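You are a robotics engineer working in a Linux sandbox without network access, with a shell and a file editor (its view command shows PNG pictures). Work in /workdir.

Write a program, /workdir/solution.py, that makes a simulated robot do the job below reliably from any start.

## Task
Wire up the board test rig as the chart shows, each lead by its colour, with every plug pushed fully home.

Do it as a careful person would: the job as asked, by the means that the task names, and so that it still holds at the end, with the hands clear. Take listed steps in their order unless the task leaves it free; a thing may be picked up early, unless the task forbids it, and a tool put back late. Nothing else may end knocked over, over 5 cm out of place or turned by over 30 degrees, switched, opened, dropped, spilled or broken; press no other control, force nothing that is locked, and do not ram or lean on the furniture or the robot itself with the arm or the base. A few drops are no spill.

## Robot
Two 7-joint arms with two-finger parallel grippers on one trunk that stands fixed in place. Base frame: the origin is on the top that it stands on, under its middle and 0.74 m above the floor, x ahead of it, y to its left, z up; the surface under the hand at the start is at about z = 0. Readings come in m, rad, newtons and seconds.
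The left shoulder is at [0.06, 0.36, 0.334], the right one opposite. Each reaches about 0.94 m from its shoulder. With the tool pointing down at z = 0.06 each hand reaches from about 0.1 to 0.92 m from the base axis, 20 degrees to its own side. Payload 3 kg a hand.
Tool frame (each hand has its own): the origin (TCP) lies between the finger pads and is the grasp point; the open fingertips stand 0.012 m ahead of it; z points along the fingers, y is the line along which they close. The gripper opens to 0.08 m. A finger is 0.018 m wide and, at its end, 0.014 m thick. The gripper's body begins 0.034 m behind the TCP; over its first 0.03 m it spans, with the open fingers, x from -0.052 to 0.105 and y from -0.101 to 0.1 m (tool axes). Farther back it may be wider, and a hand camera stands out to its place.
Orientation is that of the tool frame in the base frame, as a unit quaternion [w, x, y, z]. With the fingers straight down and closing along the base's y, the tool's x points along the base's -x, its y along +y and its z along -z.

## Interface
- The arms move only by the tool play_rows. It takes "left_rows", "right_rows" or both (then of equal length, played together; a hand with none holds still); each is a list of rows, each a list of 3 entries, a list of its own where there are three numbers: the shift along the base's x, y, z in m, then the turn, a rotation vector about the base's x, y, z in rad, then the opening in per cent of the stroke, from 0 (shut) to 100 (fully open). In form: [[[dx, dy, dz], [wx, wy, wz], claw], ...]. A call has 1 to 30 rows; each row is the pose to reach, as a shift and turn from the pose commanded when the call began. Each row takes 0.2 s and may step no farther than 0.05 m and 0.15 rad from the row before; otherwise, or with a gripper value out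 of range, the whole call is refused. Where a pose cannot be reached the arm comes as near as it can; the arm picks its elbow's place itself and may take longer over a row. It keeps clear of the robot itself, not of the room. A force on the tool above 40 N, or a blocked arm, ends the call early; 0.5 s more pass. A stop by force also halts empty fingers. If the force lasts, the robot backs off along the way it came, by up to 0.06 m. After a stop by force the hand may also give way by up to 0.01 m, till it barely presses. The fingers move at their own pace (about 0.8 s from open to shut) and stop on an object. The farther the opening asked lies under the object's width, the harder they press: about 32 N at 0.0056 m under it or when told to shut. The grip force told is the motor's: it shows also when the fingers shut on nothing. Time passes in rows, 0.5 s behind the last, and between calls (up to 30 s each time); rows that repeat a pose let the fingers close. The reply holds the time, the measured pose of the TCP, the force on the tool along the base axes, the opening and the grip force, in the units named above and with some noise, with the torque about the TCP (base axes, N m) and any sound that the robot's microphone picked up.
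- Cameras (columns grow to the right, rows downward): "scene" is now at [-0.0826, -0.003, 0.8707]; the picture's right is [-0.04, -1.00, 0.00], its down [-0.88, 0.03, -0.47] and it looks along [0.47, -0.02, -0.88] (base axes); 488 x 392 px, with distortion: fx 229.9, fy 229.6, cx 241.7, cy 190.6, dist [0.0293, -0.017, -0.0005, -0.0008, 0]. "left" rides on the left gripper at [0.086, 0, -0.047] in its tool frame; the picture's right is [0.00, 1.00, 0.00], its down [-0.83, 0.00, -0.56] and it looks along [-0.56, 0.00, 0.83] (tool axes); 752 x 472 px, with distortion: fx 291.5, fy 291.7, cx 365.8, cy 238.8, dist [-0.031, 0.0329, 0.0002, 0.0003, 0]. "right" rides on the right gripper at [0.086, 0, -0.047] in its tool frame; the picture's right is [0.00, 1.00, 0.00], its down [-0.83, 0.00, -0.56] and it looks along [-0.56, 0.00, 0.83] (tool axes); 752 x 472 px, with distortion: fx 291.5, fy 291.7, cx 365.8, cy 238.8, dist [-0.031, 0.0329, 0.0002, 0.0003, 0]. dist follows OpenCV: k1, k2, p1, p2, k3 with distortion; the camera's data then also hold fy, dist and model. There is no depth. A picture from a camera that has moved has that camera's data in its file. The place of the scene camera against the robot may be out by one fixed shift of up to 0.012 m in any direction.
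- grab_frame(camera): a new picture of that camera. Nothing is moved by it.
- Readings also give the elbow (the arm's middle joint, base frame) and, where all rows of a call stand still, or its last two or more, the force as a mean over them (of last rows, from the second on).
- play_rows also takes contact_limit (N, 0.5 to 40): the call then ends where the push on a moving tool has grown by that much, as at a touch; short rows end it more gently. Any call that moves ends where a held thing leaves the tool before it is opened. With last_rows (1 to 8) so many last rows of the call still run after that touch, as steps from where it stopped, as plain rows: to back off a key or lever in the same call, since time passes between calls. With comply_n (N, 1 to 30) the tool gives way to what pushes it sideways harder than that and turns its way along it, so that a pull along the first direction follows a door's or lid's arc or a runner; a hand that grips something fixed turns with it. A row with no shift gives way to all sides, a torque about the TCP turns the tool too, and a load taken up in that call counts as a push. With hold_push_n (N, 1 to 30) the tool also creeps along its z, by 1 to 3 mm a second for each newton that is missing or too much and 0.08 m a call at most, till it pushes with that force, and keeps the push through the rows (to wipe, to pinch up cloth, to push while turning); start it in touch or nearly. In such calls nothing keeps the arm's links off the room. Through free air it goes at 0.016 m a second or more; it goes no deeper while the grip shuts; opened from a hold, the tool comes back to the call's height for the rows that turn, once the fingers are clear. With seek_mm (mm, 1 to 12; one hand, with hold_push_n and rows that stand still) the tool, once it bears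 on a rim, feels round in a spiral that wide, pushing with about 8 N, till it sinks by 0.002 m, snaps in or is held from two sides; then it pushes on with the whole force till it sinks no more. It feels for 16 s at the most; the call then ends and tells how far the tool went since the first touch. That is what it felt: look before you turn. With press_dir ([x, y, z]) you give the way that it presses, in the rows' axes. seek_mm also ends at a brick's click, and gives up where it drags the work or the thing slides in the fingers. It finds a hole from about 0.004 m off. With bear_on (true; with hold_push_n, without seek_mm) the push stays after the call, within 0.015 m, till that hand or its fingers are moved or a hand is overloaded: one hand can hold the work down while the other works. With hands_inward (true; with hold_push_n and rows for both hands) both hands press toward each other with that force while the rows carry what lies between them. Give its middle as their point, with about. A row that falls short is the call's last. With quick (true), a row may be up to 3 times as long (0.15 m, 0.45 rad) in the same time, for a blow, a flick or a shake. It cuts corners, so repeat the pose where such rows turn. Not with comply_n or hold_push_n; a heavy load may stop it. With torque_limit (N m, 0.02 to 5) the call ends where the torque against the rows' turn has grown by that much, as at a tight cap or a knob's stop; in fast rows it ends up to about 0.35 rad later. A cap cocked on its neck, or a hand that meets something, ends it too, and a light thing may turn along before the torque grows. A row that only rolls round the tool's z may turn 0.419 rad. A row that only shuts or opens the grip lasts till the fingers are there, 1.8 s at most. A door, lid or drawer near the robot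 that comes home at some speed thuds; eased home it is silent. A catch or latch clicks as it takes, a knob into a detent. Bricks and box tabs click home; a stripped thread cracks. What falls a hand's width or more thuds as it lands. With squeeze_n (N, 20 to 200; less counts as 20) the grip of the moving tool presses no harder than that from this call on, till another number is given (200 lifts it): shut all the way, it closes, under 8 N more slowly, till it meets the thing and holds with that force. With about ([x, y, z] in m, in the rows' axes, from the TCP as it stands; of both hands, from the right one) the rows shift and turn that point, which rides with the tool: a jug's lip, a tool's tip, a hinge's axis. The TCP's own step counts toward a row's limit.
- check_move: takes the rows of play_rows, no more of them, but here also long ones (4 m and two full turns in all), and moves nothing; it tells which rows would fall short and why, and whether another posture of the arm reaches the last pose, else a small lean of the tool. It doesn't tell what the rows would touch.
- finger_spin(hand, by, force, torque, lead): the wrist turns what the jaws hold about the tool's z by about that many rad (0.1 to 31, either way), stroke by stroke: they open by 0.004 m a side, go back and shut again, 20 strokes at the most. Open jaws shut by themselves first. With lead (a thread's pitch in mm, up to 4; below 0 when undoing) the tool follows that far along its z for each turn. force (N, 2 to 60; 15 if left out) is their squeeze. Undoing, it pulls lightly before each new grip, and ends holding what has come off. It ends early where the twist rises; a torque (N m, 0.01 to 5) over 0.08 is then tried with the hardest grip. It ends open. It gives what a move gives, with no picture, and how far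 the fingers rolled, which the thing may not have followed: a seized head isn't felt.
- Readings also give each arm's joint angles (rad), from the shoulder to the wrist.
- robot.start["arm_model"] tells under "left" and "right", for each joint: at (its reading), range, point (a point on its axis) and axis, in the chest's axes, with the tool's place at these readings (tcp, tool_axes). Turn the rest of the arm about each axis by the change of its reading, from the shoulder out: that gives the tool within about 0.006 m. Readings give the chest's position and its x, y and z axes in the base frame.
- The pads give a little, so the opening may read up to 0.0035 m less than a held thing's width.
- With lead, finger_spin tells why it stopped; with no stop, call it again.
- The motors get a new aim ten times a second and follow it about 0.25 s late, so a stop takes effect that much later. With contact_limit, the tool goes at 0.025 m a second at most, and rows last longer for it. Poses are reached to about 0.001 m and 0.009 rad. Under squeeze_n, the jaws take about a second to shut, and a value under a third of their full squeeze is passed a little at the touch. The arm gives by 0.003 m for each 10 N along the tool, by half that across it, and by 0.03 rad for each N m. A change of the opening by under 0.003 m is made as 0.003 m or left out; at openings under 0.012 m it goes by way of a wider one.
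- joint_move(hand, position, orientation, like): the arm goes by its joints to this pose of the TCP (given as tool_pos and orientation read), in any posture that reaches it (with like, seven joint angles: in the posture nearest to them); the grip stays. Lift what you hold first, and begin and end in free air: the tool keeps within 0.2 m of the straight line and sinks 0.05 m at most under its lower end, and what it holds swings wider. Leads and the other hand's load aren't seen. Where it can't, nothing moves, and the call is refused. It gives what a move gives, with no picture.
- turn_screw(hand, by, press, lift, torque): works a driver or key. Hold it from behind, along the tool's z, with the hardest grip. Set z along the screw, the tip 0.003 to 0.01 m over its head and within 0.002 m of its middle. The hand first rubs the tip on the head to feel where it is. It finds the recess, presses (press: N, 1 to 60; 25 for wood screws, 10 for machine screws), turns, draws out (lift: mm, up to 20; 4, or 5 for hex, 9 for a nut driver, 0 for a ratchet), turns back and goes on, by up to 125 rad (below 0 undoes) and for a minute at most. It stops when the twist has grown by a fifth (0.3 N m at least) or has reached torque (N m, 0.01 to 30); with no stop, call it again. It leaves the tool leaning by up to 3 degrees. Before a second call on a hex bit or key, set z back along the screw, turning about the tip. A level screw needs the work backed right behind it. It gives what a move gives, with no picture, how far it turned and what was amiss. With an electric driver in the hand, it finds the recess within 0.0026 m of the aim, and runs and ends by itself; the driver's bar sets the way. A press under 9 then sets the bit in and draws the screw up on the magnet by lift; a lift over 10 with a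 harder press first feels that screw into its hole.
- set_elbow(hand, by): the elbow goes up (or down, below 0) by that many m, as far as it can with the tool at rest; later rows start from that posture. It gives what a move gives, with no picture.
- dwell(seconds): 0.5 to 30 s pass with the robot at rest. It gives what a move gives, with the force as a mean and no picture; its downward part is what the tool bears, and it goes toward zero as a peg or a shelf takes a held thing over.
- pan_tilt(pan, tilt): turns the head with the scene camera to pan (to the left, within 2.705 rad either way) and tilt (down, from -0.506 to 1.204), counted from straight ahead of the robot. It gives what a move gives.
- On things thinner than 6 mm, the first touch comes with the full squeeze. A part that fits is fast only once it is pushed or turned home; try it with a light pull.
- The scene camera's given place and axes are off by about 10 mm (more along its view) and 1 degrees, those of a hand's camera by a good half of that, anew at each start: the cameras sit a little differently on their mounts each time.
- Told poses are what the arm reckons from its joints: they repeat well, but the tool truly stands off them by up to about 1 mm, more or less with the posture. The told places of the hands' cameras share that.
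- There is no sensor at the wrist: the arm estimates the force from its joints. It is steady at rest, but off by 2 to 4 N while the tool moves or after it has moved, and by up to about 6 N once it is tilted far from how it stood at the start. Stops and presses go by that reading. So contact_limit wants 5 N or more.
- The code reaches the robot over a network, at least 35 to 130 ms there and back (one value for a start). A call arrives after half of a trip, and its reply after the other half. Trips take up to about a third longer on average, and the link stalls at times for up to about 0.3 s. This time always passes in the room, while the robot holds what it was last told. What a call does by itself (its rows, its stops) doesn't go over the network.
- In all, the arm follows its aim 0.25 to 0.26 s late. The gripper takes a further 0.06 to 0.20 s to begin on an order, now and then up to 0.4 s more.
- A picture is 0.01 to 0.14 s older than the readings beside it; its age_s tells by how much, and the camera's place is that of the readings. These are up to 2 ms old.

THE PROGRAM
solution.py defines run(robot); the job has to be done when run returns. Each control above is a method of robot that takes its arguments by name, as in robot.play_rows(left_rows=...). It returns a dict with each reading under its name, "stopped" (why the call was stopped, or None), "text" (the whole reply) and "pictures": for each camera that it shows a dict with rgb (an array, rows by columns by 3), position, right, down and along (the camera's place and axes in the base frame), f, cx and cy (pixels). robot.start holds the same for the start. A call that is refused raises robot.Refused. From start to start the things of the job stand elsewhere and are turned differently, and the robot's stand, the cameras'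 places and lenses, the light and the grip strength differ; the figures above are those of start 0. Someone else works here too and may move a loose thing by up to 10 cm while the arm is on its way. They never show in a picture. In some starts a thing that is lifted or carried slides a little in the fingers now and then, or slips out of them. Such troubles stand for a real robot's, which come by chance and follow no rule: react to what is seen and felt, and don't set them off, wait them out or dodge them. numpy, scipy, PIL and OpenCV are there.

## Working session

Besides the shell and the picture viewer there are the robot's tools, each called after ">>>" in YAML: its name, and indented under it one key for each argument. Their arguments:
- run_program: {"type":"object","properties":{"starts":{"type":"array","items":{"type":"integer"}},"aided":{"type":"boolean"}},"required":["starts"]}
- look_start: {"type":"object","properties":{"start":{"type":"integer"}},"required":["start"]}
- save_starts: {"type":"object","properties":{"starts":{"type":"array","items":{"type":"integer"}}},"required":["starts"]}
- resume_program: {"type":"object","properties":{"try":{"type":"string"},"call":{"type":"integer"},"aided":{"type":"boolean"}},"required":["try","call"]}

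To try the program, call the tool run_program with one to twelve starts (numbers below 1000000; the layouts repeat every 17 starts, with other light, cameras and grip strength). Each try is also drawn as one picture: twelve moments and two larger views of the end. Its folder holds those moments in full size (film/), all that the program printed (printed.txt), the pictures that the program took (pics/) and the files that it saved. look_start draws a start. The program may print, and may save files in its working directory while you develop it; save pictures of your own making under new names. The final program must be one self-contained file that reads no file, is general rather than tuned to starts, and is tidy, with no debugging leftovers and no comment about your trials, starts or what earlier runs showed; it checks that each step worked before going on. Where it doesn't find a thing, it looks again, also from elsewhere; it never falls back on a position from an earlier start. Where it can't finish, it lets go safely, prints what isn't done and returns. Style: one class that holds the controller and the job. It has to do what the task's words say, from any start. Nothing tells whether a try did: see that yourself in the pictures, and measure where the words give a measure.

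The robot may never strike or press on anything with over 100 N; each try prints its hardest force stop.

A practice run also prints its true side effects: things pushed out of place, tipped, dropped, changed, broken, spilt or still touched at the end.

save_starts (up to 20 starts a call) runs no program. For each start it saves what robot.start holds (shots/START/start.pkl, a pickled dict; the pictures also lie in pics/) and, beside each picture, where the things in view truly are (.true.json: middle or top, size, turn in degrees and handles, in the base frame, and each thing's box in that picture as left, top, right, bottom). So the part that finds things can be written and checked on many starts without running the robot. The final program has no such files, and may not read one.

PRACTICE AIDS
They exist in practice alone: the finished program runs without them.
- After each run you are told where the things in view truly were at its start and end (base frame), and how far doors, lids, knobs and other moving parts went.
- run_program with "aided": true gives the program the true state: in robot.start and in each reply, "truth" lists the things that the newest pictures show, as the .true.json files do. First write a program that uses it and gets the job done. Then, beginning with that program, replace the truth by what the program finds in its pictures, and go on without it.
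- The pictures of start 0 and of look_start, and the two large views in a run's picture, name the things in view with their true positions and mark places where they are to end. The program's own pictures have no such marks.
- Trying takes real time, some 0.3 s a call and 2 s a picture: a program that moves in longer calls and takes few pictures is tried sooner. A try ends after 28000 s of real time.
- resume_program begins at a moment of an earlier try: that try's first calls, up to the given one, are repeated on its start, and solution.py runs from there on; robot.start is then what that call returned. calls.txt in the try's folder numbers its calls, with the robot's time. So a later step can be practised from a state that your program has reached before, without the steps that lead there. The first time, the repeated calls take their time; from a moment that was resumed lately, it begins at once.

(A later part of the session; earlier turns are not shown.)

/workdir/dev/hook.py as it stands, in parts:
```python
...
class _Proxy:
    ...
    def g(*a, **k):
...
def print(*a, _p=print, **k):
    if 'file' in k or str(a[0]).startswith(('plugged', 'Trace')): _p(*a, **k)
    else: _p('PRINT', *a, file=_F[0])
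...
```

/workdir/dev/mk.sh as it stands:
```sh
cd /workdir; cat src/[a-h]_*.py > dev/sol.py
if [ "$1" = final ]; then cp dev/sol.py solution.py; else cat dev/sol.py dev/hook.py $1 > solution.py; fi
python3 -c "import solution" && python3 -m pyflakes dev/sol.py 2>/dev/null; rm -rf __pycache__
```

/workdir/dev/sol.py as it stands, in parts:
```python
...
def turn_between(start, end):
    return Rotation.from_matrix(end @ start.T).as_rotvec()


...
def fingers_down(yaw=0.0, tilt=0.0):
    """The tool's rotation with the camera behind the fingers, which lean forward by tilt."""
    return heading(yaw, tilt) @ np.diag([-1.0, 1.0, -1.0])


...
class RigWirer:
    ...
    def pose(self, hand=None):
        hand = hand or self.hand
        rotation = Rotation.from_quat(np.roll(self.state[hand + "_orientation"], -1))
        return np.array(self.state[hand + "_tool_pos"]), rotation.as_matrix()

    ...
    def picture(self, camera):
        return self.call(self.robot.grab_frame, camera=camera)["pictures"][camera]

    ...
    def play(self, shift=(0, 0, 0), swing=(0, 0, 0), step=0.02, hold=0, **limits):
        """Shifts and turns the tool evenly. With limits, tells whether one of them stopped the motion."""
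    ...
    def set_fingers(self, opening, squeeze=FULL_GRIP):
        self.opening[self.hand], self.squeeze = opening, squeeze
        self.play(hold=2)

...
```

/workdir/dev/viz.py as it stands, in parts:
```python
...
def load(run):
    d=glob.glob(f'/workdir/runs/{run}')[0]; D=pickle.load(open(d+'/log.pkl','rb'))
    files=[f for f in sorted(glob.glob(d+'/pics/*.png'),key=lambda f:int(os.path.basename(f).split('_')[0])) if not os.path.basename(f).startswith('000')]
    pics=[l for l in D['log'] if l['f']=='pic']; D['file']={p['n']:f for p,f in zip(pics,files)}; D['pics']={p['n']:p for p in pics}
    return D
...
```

View /tmp/m.png

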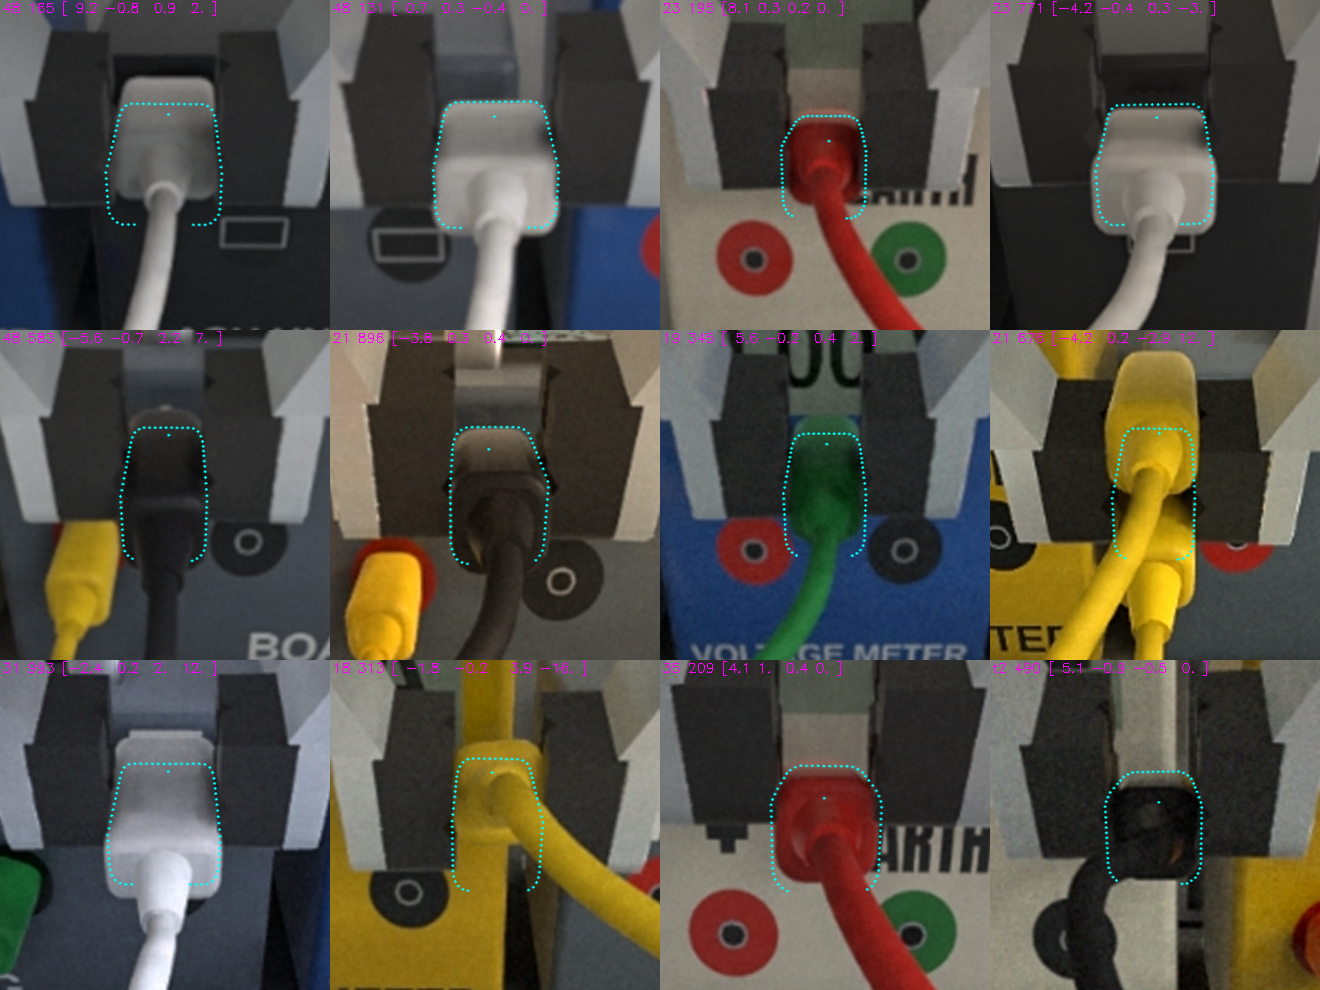

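```bash
cd /workdir; awk '/   #657 /,/   #680 /' runs/026_start21/notes.txt | grep -v 'look_down\|locate' | cut -c1-200; awk '/   #180 /,/   #200 /' runs/026_start23/notes.txt | grep -v 'look_down\|locate' | cut -c1-200; sed -n 150,158p runs/026_start48/calls.txt | cut -c1-150; cat /tmp/body.py | head -30
```

```text
   #657 joint r t1352  -> [ 419.5 -200.4  350. ] F [-0.6 -0.4  2.1] g20.0 q [ 2.4  1.  -2.2  2.5  0.8  1.4 -0.2]   
> carry_out (PLUG r <yellow [266.7 139.5   6.3] yaw 10 c1.70> >jig BAT+ <at [-21.   0.] yaw 0.0 tilt 0.25 b0 l2 h0> land None cost -0.2)
> approach (<yellow [266.7 139.5   6.3] yaw 10 c1.70>, <at [-21.   0.] yaw 0.0 tilt 0.25 b0 l2 h0>)
   #658 joint r t1353  -> [347.2 -46.5 252. ] F [-0.5 -0.5  1.8] g20.0 q [ 2.7  1.  -1.9  2.6  1.   1.1  0.1]   
   #659 joint r t1354  -> [303.3  46.2 193.8] F [ 0.8 -0.3  0.7] g20.0 q [ 2.7  0.7 -1.6  2.5  0.8  0.7  0.4]   
   #660 joint r t1356  -> [289.3  76.5 174. ] F [-0.3 -0.6  1. ] g20.0 q [ 2.6  0.4 -1.4  2.5  0.5  0.5  0.7]   
   #661 joint r t1358  -> [260.1 137.8 135.4] F [-0.2  1.1  1.4] g20.0 q [ 1.9  0.3 -0.7  2.4 -0.   0.4  1.1]   
   #662 play_ r t1359 [ -0.3   0.5 -74.3] -> [260.3 138.8  60.4] F [0.7 0.8 1.6] g20.0 q    
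   #663 PIC
= fit [280.5 141.9   6.3] e[-0.3  0.1  9.9] -> [281.1 142.9   9.3] e[-2.2 -2.   7.7] 30/64
   #664 play_ r t1360 [ -0.    1.3 -26. ] -> [259.5 140.2  34.5] F [0.9 0.5 2.6] g20.0 q    
= approach [260.3 140.1  15.1] e[-180.    14.3 -172.3]
  truth [(array([263., 139.,   6.]), -13.0, 90), (array([265., 140.,  18.]), 9.0, 90)]
> flatten (<yellow [266.7 139.5   6.3] yaw 10 c1.70>, <at [-21.   0.] yaw 0.0 tilt 0.25 b0 l2 h0>, [260.3 140.1  15.1] e[-180.    14.3 -172.3])
   #665 play_ r t1363 [  0.8  -0.1 -14.9] -> [260.5 139.8  20.8] F [-0.3 -0.4  2. ] g20.0 q   STOP stopped in row 6 (right hand): the force on the tool changed by as much as was asked; the commanded p
   #666 play_ r t1364 [0. 0. 0.] -> [260.4 139.9  21.5] F [-0.5 -0.7  4.8] g11.7 q    
   #667 play_ r t1366 [ 0.   0.  -8.7] -> [260.4 140.6  21.3] F [-2.  -8.  26.1] g11.7 q    
   #668 play_ r t1368 [0.  0.  8.5] -> [260.4 140.3  21.2] F [-0.3  1.3  6.1] g11.7 q    
   #669 play_ r t1369 [0. 0. 0.] -> [260.3 140.   20.5] F [-0.5  0.1  3.1] g21.6 q    
= flatten False
   #670 play_ r t1371 [-0.   0.1 -5.4] -> [260.3 140.5  15.1] F [-0.4  0.3  2.9] g21.6 q    
   #671 play_ r t1372 [0. 0. 0.] -> [260.3 140.5  15.1] F [-0.4  0.4  3. ] g12.0 q    
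   #672 play_ r t1376 [ 0.   0.  79.9] -> [260.5 140.2  94.6] F [-0.2 -0.4  0.6] g12.0 q [ 1.9  0.4 -0.6  2.3  0.   0.3  1.1]   
> aim (<yellow [266.7 139.5   6.3] yaw 10 c1.70>, jig BAT+, [-18.1   0.1  14. ] e[-179.7  -14.3  179.9])
   #673 play_ r t1379 [ 58.9 -12.4  -0.3] -> [319.3 127.3  95. ] F [-1.1  0.4  1.5] g12.0 q [ 1.7  0.5 -0.6  2.3  0.1  0.4  1.1]   
   #674 play_ r t1381 [29.5 -5.7 -0.9] -> [348.3 121.6  94.1] F [-1.1  1.6  0.8] g12.0 q [ 1.7  0.5 -0.6  2.3  0.1  0.4  1.1]   
   #675 play_ r t1382 [ 23.5   0.  -17. ] -> [372.4 121.8  77. ] F [-0.5  0.3  1.1] g12.0 q    
   #676 PIC
= socket_offset [-0.   0.2  0.4]
= aim [418.8 103.8  40.4] e[0. 0. 0.]
  truth [(array([377., 122.,  65.]), 0.0, 102), (array([379., 122.,  80.]), 0.0, 90)]
> enter (_, [418.8 103.8  40.4] e[0. 0. 0.], [-18.1   0.1  14. ] e[-179.7  -14.3  179.9])
   #677 play_ r t1383 [  2.4 -18.   -3.5] -> [374.  104.   73.2] F [-0.8  0.   1.5] g12.0 q    
   #678 play_ r t1384 [  2.8  -0.2 -23.7] -> [377.4 103.3  49.1] F [-0.3  0.6  2.1] g12.0 q    
   #679 play_ r t1385 [1.4 0.5 0.4] -> [378.9 104.6  49.6] F [0.  0.7 1.8] g12.0 q    
   #680 play_ r t1389 [13.  0.  0.] -> [387.9 105.   49.8] F [-10.2  -0.4   1.9] g12.0 q    
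   #180 play_ l t392 [ -0.3  -0.1 -72.7] -> [345.1 138.3  62. ] F [ 1.1 -0.4  1. ] g21.0 q    
   #181 PIC
= fit [366.  135.8   7.6] e[ 0.1 -0.1 -7.8] -> [366.9 135.4   6.2] e[ 0.4 -1.5 -8.7] 57/62
   #182 play_ l t394 [  1.    0.3 -26.7] -> [346.4 139.1  35.3] F [1.3 1.  0.8] g21.0 q    
= approach [346.1 138.6  16. ] e[180.   27.2 171.3]
  truth [(array([457., 183.,  40.]), 0.0, 90), (array([354., 137.,   6.]), -8.0, 90)]
> flatten (<red [352.1 137.7   7.6] yaw -8 c1.96>, <at [-21.   0.] yaw 0.0 tilt 0.48 b0 l0 h0>, [346.1 138.6  16. ] e[180.   27.2 171.3])
   #183 play_ l t395 [ -0.3  -0.5 -14.8] -> [345.7 138.3  20.5] F [1.3 1.2 1.6] g21.0 q    
   #184 play_ l t397 [0. 0. 0.] -> [345.6 138.3  20.5] F [1.3 1.1 1.7] g11.0 q    
   #185 play_ l t399 [ 0.   0.  -7.5] -> [345.6 138.5  19.4] F [ 1.4 -1.7 20.9] g11.0 q    
   #186 play_ l t400 [0.  0.  6.4] -> [345.6 138.5  19.4] F [ 0.7 -0.1  0.9] g11.0 q    
   #187 play_ l t401 [0. 0. 0.] -> [345.6 138.5  19.4] F [0.8 0.  0.6] g21.0 q    
= flatten False
   #188 play_ l t403 [ 0.5  0.1 -3.4] -> [346.3 138.4  15.9] F [1.4 0.1 0.8] g21.0 q    
   #189 play_ l t404 [0. 0. 0.] -> [346.3 138.4  16.1] F [ 0.9 -0.4  0.9] g10.8 q    
   #190 play_ l t408 [ 0.   0.  78.9] -> [346.3 139.   95.1] F [-1.  -0.3 -2.2] g10.8 q [ 2.2  0.5 -1.1  2.7  2.2  0.1 -1.1]   
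> aim (<red [352.1 137.7   7.6] yaw -8 c1.96>, supply +, [-14.2   0.   18.5] e[-179.9  -26.8  179.9])
   #191 play_ l t411 [20.8 61.6  0. ] -> [367.  200.1  95.9] F [ 1.6 -0.3  0.2] g10.8 q [ 2.2  0.6 -1.2  2.8  2.3  0.2 -1.2]   
   #192 play_ l t414 [21.  62.  -0.8] -> [387.8 262.1  94. ] F [-0.5 -0.6 -0.9] g10.8 q [ 2.1  0.7 -1.3  2.8  2.2  0.3 -1.3]   
   #193 play_ l t416 [10.6 30.8  1.1] -> [398.  292.6  95.1] F [ 1.1 -0.6 -2. ] g10.8 q [ 2.   0.7 -1.3  2.8  2.2  0.4 -1.3]   
   #194 play_ l t417 [ 23.4   0.4 -17. ] -> [422.7 293.3  78.1] F [-1.1  0.5 -0.1] g10.8 q    
   #195 PIC
= socket_offset [ 0.  -0.1  0.5]
= aim [468.3 311.2  40.5] e[0.  0.  0.3]
  truth [(array([457., 183.,  40.]), 0.0, 90), (array([440., 294.,  68.]), 1.0, 90)]
> enter (_, [468.3 311.2  40.5] e[0.  0.  0.3], [-14.2   0.   18.5] e[-179.9  -26.8  179.9])
   #196 play_ l t418 [ 1.6 17.7 -3.5] -> [423.3 311.3  74.8] F [ 1.9 -0.5  0.1] g10.8 q    
   #197 play_ l t420 [  3.   -0.3 -24.2] -> [427.1 310.5  49.9] F [ 2.7  0.5 -0.2] g10.8 q    
   #198 play_ l t421 [1.2 0.5 0.7] -> [427.9 310.5  51.2] F [1.5 0.9 0.2] g10.8 q    
   #199 play_ l t423 [13.   0.1  0. ] -> [435.7 310.9  51. ] F [ 1.5  1.1 -0.7] g10.8 q   STOP stopped in row 10 (left hand): the force on the tool changed by as much as was asked; the commanded pose 
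   #200 play_ l t424 [-3. -0. -0.] -> [433.4 310.9  51. ] F [ 6.3  1.  -1.5] g10.8 q    
150 299.4 s joint_move
151 301.0 s play_rows
152 301.1 s grab_frame
153 302.2 s play_rows
154 304.0 s play_rows
155 305.8 s play_rows
156 307.8 s play_rows
157 308.9 s play_rows
158 310.7 s play_rows
def show(tag):
    self.picture(self.hand); p=self.pose()[0]
    print('plugged', tag, 'z%.1f'%(p[2]*1000), 'F',self.force, 'g%.1f'%(self.gap*1000), [(np.array(t['centre'])*1000, t['yaw']+90, t['tilt']-90) for t in _ST.truth if 'yellow test' in t['name'] and np.linalg.norm(np.array(t['centre'][:2])-p[:2])<0.025])
self.opening[self.hand]=0.021
R=self.pose()[1]; base=np.array([0.3462,0.1093,0.0152])
for high,squeeze in ((0.003,200),(0.0045,200),(0.0045,20)):
    self.move((base+[0,0,0.02],R)); self.move((base+[0,0,high],R),step=0.003,hold=2)
    self.opening[self.hand]=0.0; self.play(hold=2,squeeze_n=squeeze); self.play(hold=3); show('grip')
    for k in range(4):
        self.play([0,0,-0.002],step=0.001,hold=2,contact_limit=30); show('press')
    self.play([0,0,0.03],step=0.005,hold=2,squeeze_n=200); show('up')
    self.play([0,0,-0.03],step=0.003,contact_limit=6); self.set_fingers(0.021); show('open')
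```

```bash
cd /workdir; cat > dev/t74.py <<'E'
import re,glob,numpy as np,sys
def nums(s): return [float(x) for x in re.findall(r'-?\d+\.?\d*',s)]
for d in sorted(glob.glob('/workdir/runs/'+sys.argv[1])):
    T=open(d+'/notes.txt').read(); out=[]
    for blk in T.split('> carry_out')[1:]:
        if '> flatten' not in blk or '= flatten' not in blk: continue
        b=blk[blk.find('> flatten'):blk.find('= flatten')]
        calls=re.findall(r'#(\d+) play_ \w t\d+ (\[.*?\]) -> (\[.*?\]) F (\[.*?\]) g(\S+)',b)
        tr=re.findall(r'\n  truth (.*)',blk); p=np.array(nums(calls[0][2]))
        a=[nums(x) for x in tr[0].split('array')[1:]] if tr else []; a=[t for t in a if np.linalg.norm(np.array(t[:2])-p[:2])<15]
        h=[t for t in [nums(x) for x in tr[1].split('array')[1:]] if t[2]>55] if len(tr)>1 else []
        out.append(f"#{calls[0][0]} {blk[10:13]} z{a[0][2] if a else -1:.0f} p{a[0][4]-90 if a else 99:.0f} g{calls[1][4]} s{nums(calls[1][2])[2]-nums(calls[2][2])[2]:.1f}/{nums(calls[2][3])[2]-nums(calls[1][3])[2]:.0f}{'K' if '= flatten True' in blk else ''} {'h%.0f'%(h[0][4]-90) if h else ''}")
    print(d[-7:],' | '.join(out))
E
python3 dev/t74.py '026*'
```

```text
start19 #64 red z6 p0 g10.9 s0.2/15 h0 | #99 red z6 p0 g10.9 s2.9/18K h3 | #138 red z6 p0 g10.9 s2.2/18K h0 | #242 whi z5 p0 g14.8 s2.1/16K h0 | #269 whi z5 p0 g14.8 s2.8/16K h0 | #303 gre z6 p0 g10.9 s1.0/16 h0 | #334 gre z6 p0 g10.9 s2.0/13K h2 | #382 bla z6 p0 g10.9 s0.9/18 h0 | #412 bla z6 p0 g10.9 s1.2/18 h0 | #457 yel z6 p0 g10.9 s3.2/19K h0 | #489 yel z7 p0 g10.9 s3.0/13K  | #508 yel z7 p0 g11.3 s2.7/22K h0 | #543 blu z-1 p99 g10.9 s0.8/19  | #579 blu z6 p0 g10.9 s1.8/19K h2
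start21 #99 red z6 p0 g10.9 s1.3/21 h0 | #127 red z6 p0 g10.9 s1.2/19  | #162 red z6 p0 g10.9 s1.3/22  | #193 red z6 p0 g11.2 s1.7/21K  | #222 red z6 p0 g10.9 s1.1/21  | #253 red z6 p0 g10.9 s2.1/21K  | #282 red z6 p0 g10.9 s1.6/20K  | #311 red z6 p0 g11.2 s0.9/20  | #480 whi z5 p0 g15.1 s1.3/17 h0 | #533 whi z5 p0 g15.1 s1.0/19 h0 | #562 whi z5 p0 g15.1 s0.1/17 h0 | #595 gre z6 p0 g10.9 s0.9/20 h0 | #623 gre z6 p0 g10.9 s0.8/19 h0 | #665 yel z6 p0 g11.7 s0.2/21 h12 | #716 yel z7 p-1 g10.9 s0.8/14 h-1 | #804 yel z7 p-3 g11.2 s1.2/18 h-4 | #850 bla z6 p0 g11.2 s1.3/20 h0 | #882 bla z6 p0 g10.9 s1.1/22 h0 | #920 blu z-1 p99 g10.9 s1.6/22K  | #949 blu z-1 p99 g11.2 s1.9/20K  | #1011 red z6 p0 g10.9 s1.5/22  | #1046 red z6 p0 g11.4 s1.1/19  | #1079 red z7 p0 g12.7 s5.1/10K  | #1109 red z7 p0 g12.5 s4.0/13K  | #1139 red z7 p0 g12.7 s4.7/13K  | #1170 red z8 p-5 g12.2 s4.0/12K  | #1218 red z8 p-5 g12.7 s2.5/16K  | #1285 red z8 p-8 g11.4 s3.4/14K  | #1319 red z7 p-2 g13.0 s6.1/11K  | #1352 red z7 p0 g12.2 s3.8/12K  | #1386 red z7 p0 g13.0 s5.1/8K  | #1420 red z7 p0 g12.7 s2.6/18K  | #1453 red z7 p0 g12.2 s3.2/14K  | #1487 red z7 p0 g12.2 s3.8/12K  | #1521 red z7 p0 g13.0 s5.3/10K  | #1589 red z7 p0 g12.0 s2.6/18K  | #1623 red z7 p0 g12.5 s1.8/18K h0
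start23 #149 red z6 p0 g11.0 s0.0/14 h0 | #183 red z6 p0 g11.0 s1.1/19 h0 | #279 gre z6 p0 g11.0 s1.2/20 h0 | #323 gre z6 p0 g11.0 s0.7/19 h0 | #374 yel z7 p-3 g12.0 s3.8/15K h0 | #426 yel z6 p0 g11.0 s0.9/18 h-1 | #467 blu z6 p0 g11.0 s1.4/21 h0 | #498 blu z6 p0 g11.0 s2.3/17K h0 | #718 whi z7 p0 g15.0 s1.8/15K h0 | #753 whi z7 p-7 g15.0 s0.9/15 h-3 | #799 bla z6 p0 g11.0 s1.7/23K h0 | #830 bla z6 p0 g11.0 s2.4/21K h0
start48 #120 whi z5 p0 g15.0 s0.0/16 h0 | #154 whi z5 p0 g14.8 s1.5/22 h2 | #215 whi z8 p0 g9.4 s0.4/26  | #258 whi z9 p0 g9.2 s1.0/27  | #486 yel z6 p0 g11.1 s0.6/22 h0 | #525 yel z6 p0 g11.1 s0.4/15 h0 | #568 bla z7 p3 g11.1 s1.1/20 h7 | #610 bla z7 p0 g13.0 s1.5/20 h0 | #669 bla z7 p0 g12.7 s1.1/16 h0 | #718 red z8 p-11 g11.3 s4.1/7K h0 | #753 red z7 p0 g12.7 s4.5/11K h0 | #794 gre z8 p-3 g12.7 s1.1/16 h-3 | #824 gre z6 p0 g11.1 s1.2/21  | #861 gre z6 p0 g11.1 s0.8/21 h0 | #909 blu z-1 p99 g11.1 s0.9/21  | #944 blu z-1 p99 g11.1 s1.7/23K  | #1061 whi z9 p1 g9.4 s0.1/19  | #1084 whi z12 p16 g9.4 s0.9/22  | #1124 whi z12 p14 g9.4 s0.8/21  | #1149 whi z12 p16 g9.4 s1.5/21K  | #1200 whi z12 p14 g9.2 s1.5/19  | #1299 whi z11 p13 g14.1 s5.8/11K  | #1322 whi z11 p14 g14.1 s5.3/8K  | #1345 whi z11 p14 g13.3 s4.5/14K  | #1369 whi z11 p13 g14.0 s5.6/7K  | #1393 whi z11 p14 g13.9 s4.8/9K  | #1414 whi z11 p14 g9.1 s2.4/24K 
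```

```bash
cd /workdir; cat > /tmp/body.py <<'E'
def show(tag):
    self.picture(self.hand); p=self.pose()[0]
    print('plugged', tag, p*1000, 'g%.1f'%(self.gap*1000), [(np.array(t['centre'])*1000-p*1000, t['yaw']+90, t['tilt']-90) for t in _ST.truth if 'red test' in t['name'] and np.linalg.norm(np.array(t['centre'][:2])-p[:2])<0.03])
self.opening[self.hand]=0.021; self.held=True
show('start'); self.play([-0.0003,-0.0005,-0.0148],step=0.003,hold=1,contact_limit=7)
self.set_fingers(0.0,20); show('pinch'); self.play([0,0,-0.0075],step=0.002,hold=2); show('press'); self.play([0,0,0.0064],hold=1); self.set_fingers(0.021); show('open')
self.play([0.0005,0.0001,-0.0034],step=0.002,hold=2,contact_limit=7); self.set_fingers(0.0); show('grip')
self.play([0,0,0.0789],step=0.006,contact_limit=10); show('up')
for s in ([20.8,61.6,0],[21,62,-0.8],[10.6,30.8,1.1]):
    self.play(np.array(s)/1000,step=0.01,contact_limit=10); show('carry')
self.play([0.0234,0,-0.017],hold=1); show('aim')
for k in range(6):
    self.play([-0.03*(-1)**k,0,0.03*(-1)**k],step=0.01,contact_limit=10); show('more')
E
python3 dev/res.py 026_start23 182 /tmp/body.py; sh dev/mk.sh /tmp/ex.py; grep -c REFUSED <(sed '/   #182 /q' runs/026_start23/notes.txt); sed -n 180,184p runs/026_start23/calls.txt
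```

```text
left {'current meter A': 'red'}
0
180 392.5 s play_rows
181 392.5 s grab_frame
182 393.5 s play_rows
183 395.3 s play_rows
184 397.1 s play_rows
```

>>> resume_program:
  try: "026_start23"
  call: 182
  aided: true

```text
start 23: the program ran to its end; ended at 433 s after 34 calls; force stops 0; side effects: tr red lead b is still touched; picture: runs/027_start23/film.png
truly, at the start (base frame, m): black rig lead middle [0.25, 0.238, 0.003]; red rig lead middle [0.24, 0.177, 0.004]; red test plug middle [0.354, 0.138, 0.006], turned -99.0 degrees; green rig lead middle [0.26, 0.057, 0.003]; yellow rig lead middle [0.281, -0.091, 0.004]; white rig lead middle [0.27, -0.099, 0.004]; white test plug middle [0.379, -0.144, 0.005], turned -126.0 degrees; white test plug middle [0.355, -0.179, 0.005], turned -119.0 degrees; blue rig lead middle [0.312, -0.27, 0.003]
truly, at the end (base frame, m): black test plug middle [0.381, 0.365, 0.006], turned -88.0 degrees; red rig lead middle [0.344, 0.237, 0.03]; red test plug middle [0.457, 0.183, 0.04], turned -90.0 degrees; red test plug middle [0.44, 0.291, 0.068], turned -98.0 degrees; green rig lead middle [0.26, 0.057, 0.003]; yellow rig lead middle [0.281, -0.091, 0.004]; white rig lead middle [0.27, -0.099, 0.004]; white test plug middle [0.379, -0.144, 0.005], turned -126.0 degrees; white test plug middle [0.355, -0.179, 0.005], turned -119.0 degrees; blue rig lead middle [0.267, -0.317, 0.003]; blue test plug middle [0.383, -0.313, 0.006], turned -96.0 degrees
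plugged start [346.1 139.   35.2] g21.0 [(array([  7.9,  -2. , -29.2]), -8.0, 0)]
plugged pinch [345.5 137.9  20.7] g11.0 [(array([  8.5,  -0.9, -14.7]), -7.0, 0)]
plugged press [345.4 138.2  19.4] g11.0 [(array([  8.6,  -1.2, -13.4]), -8.0, 0)]
plugged open [345.5 138.3  19.4] g21.0 [(array([ 13.5,  -8.3, -13.4]), -18.0, 0)]
plugged grip [346.3 138.1  16.4] g10.8 [(array([ 17.7,  -2.1, -10.4]), -7.0, 0)]
plugged up [346.4 138.4  95.3] g10.8 [(array([ 17.6,  -2.4, -10.3]), -7.0, 0)]
plugged carry [366.5 200.5  95.5] g10.8 [(array([ 17.5,  -2.5, -10.5]), -7.0, 0)]
plugged carry [387.8 262.   95. ] g10.8 [(array([ 17.2,  -2. , -10. ]), -7.0, 0)]
plugged carry [398.4 293.2  95.6] g10.8 [(array([ 17.6,  -2.2, -10.6]), -7.0, 0)]
plugged aim [422.  292.9  77.9] g10.8 [(array([17. , -1.9, -9.9]), -8.0, 0)]
plugged more [392.2 293.  108.6] g10.8 [(array([ 16.8,  -2. , -10.6]), -8.0, 0)]
plugged more [421.9 292.4  78.5] g10.8 [(array([ 17.1,  -2.4, -10.5]), -8.0, 0)]
plugged more [392.2 292.8 108.7] g10.8 [(array([16.8, -1.8, -9.7]), -8.0, 0)]
plugged more [422.2 292.7  78.1] g10.8 [(array([ 16.8,  -2.7, -10.1]), -8.0, 0)]
plugged more [392.1 293.2 107.9] g10.8 [(array([16.9, -2.2, -9.9]), -8.0, 0)]
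plugged more [422.3 293.   78.2] g10.8 [(array([ 17.7,  -2. , -10.2]), -8.0, 0)]
plugged 1 t 432.4 calls 34
```

```bash
cd /workdir; python3 - <<'E'
import pickle,glob,json,numpy as np
np.set_printoptions(precision=3,suppress=True,linewidth=200)
S=pickle.load(open(glob.glob('shots/*/start.pkl')[0],'rb')); m=S['arm_model']['left']
print(np.array(m['range']).T); print(np.array(m['point']))
import sys; sys.path.insert(0,'dev')
from sol import *
faces={}
for d in sorted(glob.glob('runs/0[12]*/log.pkl')):
    D=pickle.load(open(d,'rb')); s=int(d.split('start')[1].split('/')[0])%17
    if D['rigs']: faces[s]=np.round(list(D['rigs'].values())[0][0][:2],3)
print(sorted(faces.items()))
E
cat > /tmp/body.py <<'E'
p,R=self.pose()
def ask(goal):
    rows=[[(goal[0]-p).tolist(),turn_between(R,goal[1]).tolist(),0]]
    return self.robot.r.check_move(left_rows=rows)['text']
for goal in [((0.328,0.267,0.097),0.43),((0.351,0.343,0.097),0.43),((0.30,0.36,0.097),0.43),((0.33,0.36,0.015),0.25),((0.33,0.46,0.015),0.25),((0.25,0.36,0.015),0.0)]:
    print('plugged',goal,ask((np.array(goal[0]),fingers_down(0,goal[1])))[:700])
E
python3 dev/res.py 026_start21 135 /tmp/body.py; sh dev/mk.sh /tmp/ex.py; grep -c REFUSED <(sed '/   #135 /q' runs/026_start21/notes.txt); grep -n ' 258\.' runs/026_start21/calls.txt | head -3; grep -n ' 257\.' runs/026_start21/calls.txt | head -3
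```

```text
[[-2.862 -1.728 -2.862  0.105 -2.862 -0.576 -3.648]
 [ 2.862  1.728  2.862  3.037  2.862  3.124  2.077]]
[[0.06  0.36  0.   ]
 [0.06  0.36  0.   ]
 [0.045 0.361 0.316]
 [0.127 0.351 0.32 ]
 [0.5   0.304 0.207]
 [0.5   0.304 0.207]
 [0.588 0.293 0.1  ]]
[(0, array([ 0.47 , -0.018])), (1, array([ 0.47 , -0.019])), (2, array([ 0.468, -0.069])), (3, array([ 0.469, -0.018])), (4, array([0.421, 0.032])), (5, array([ 0.47 , -0.018])), (6, array([ 0.47 , -0.018])), (7, array([ 0.47 , -0.019])), (8, array([ 0.472, -0.119])), (12, array([0.47 , 0.082])), (14, array([ 0.419, -0.118])), (16, array([ 0.47 , -0.118]))]
left {'current meter A': 'red'}
5
130:130 257.5 s play_rows
```

>>> resume_program:
  try: "026_start21"
  call: 130

```text
start 21: the program ran to its end; ended at 255 s after 6 calls; force stops 0; side effects: tr red lead b is still touched; picture: runs/028_start21/film.png
truly, at the start (base frame, m): black rig lead middle [0.249, 0.271, 0.003]; black test plug middle [0.357, 0.323, 0.006], turned -74.0 degrees; black test plug middle [0.368, 0.283, 0.006], turned -74.0 degrees; red rig lead middle [0.161, 0.125, 0.003]; red test plug middle [0.277, 0.158, 0.006], turned -84.0 degrees; red test plug middle [0.281, 0.116, 0.006], turned -84.0 degrees; green rig lead middle [0.245, 0.064, 0.003]; green test plug middle [0.357, 0.105, 0.006], turned -80.0 degrees; green test plug middle [0.364, 0.063, 0.006], turned -80.0 degrees; yellow rig lead middle [0.255, -0.012, 0.002]; yellow test plug middle [0.37, -0.006, 0.006], turned -87.0 degrees; yellow test plug middle [0.372, -0.048, 0.006], turned -87.0 degrees; white rig lead middle [0.18, -0.08, 0.002]; white test plug middle [0.293, -0.049, 0.005], turned -85.0 degrees; white test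 plug middle [0.297, -0.091, 0.005], turned -85.0 degrees; blue rig lead middle [0.286, -0.261, 0.003]
truly, at the end (base frame, m): green rig lead middle [0.245, 0.065, 0.003]; green test plug middle [0.364, 0.063, 0.006], turned -80.0 degrees; yellow rig lead middle [0.255, -0.012, 0.002]; yellow test plug middle [0.37, -0.006, 0.006], turned -87.0 degrees; yellow test plug middle [0.372, -0.048, 0.006], turned -87.0 degrees; white rig lead middle [0.18, -0.08, 0.002]; white test plug middle [0.293, -0.049, 0.005], turned -85.0 degrees; white test plug middle [0.297, -0.091, 0.005], turned -85.0 degrees; blue rig lead middle [0.286, -0.261, 0.003]; blue test plug middle [0.374, -0.179, 0.006], turned -57.0 degrees; blue test plug middle [0.396, -0.214, 0.006], turned -57.0 degrees
plugged ((0.328, 0.267, 0.097), 0.43) left hand would fall short: row 1 (row 1: the arm would meet the robot's body; short by 0.007 m and 0.017 rad; another posture of the arm reaches the last pose)
plugged ((0.351, 0.343, 0.097), 0.43) left hand would fall short: row 1 (row 1: the arm would meet the robot's body; short by 0.088 m and 0.052 rad; another posture of the arm reaches the last pose)
plugged ((0.3, 0.36, 0.097), 0.43) left hand would fall short: row 1 (row 1: the arm would meet the robot's body; short by 0.14 m and 0.105 rad; another posture of the arm reaches the last pose)
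plugged ((0.33, 0.36, 0.015), 0.25) every row is in reach
plugged ((0.33, 0.46, 0.015), 0.25) left hand would fall short: row 1 (row 1: the arm would meet the robot's body; short by 0.242 m and 0.175 rad; another posture of the arm reaches the last pose)
plugged ((0.25, 0.36, 0.015), 0.0) left hand would fall short: row 1 (row 1: the arm would meet the robot's body; short by 0.145 m and 0.314 rad; no clear posture reaches the last pose from here; it does with the tool turned by [0.0, 0.262, 0.0] rad about the base axes)
plugged 1 t 0 calls 0
```

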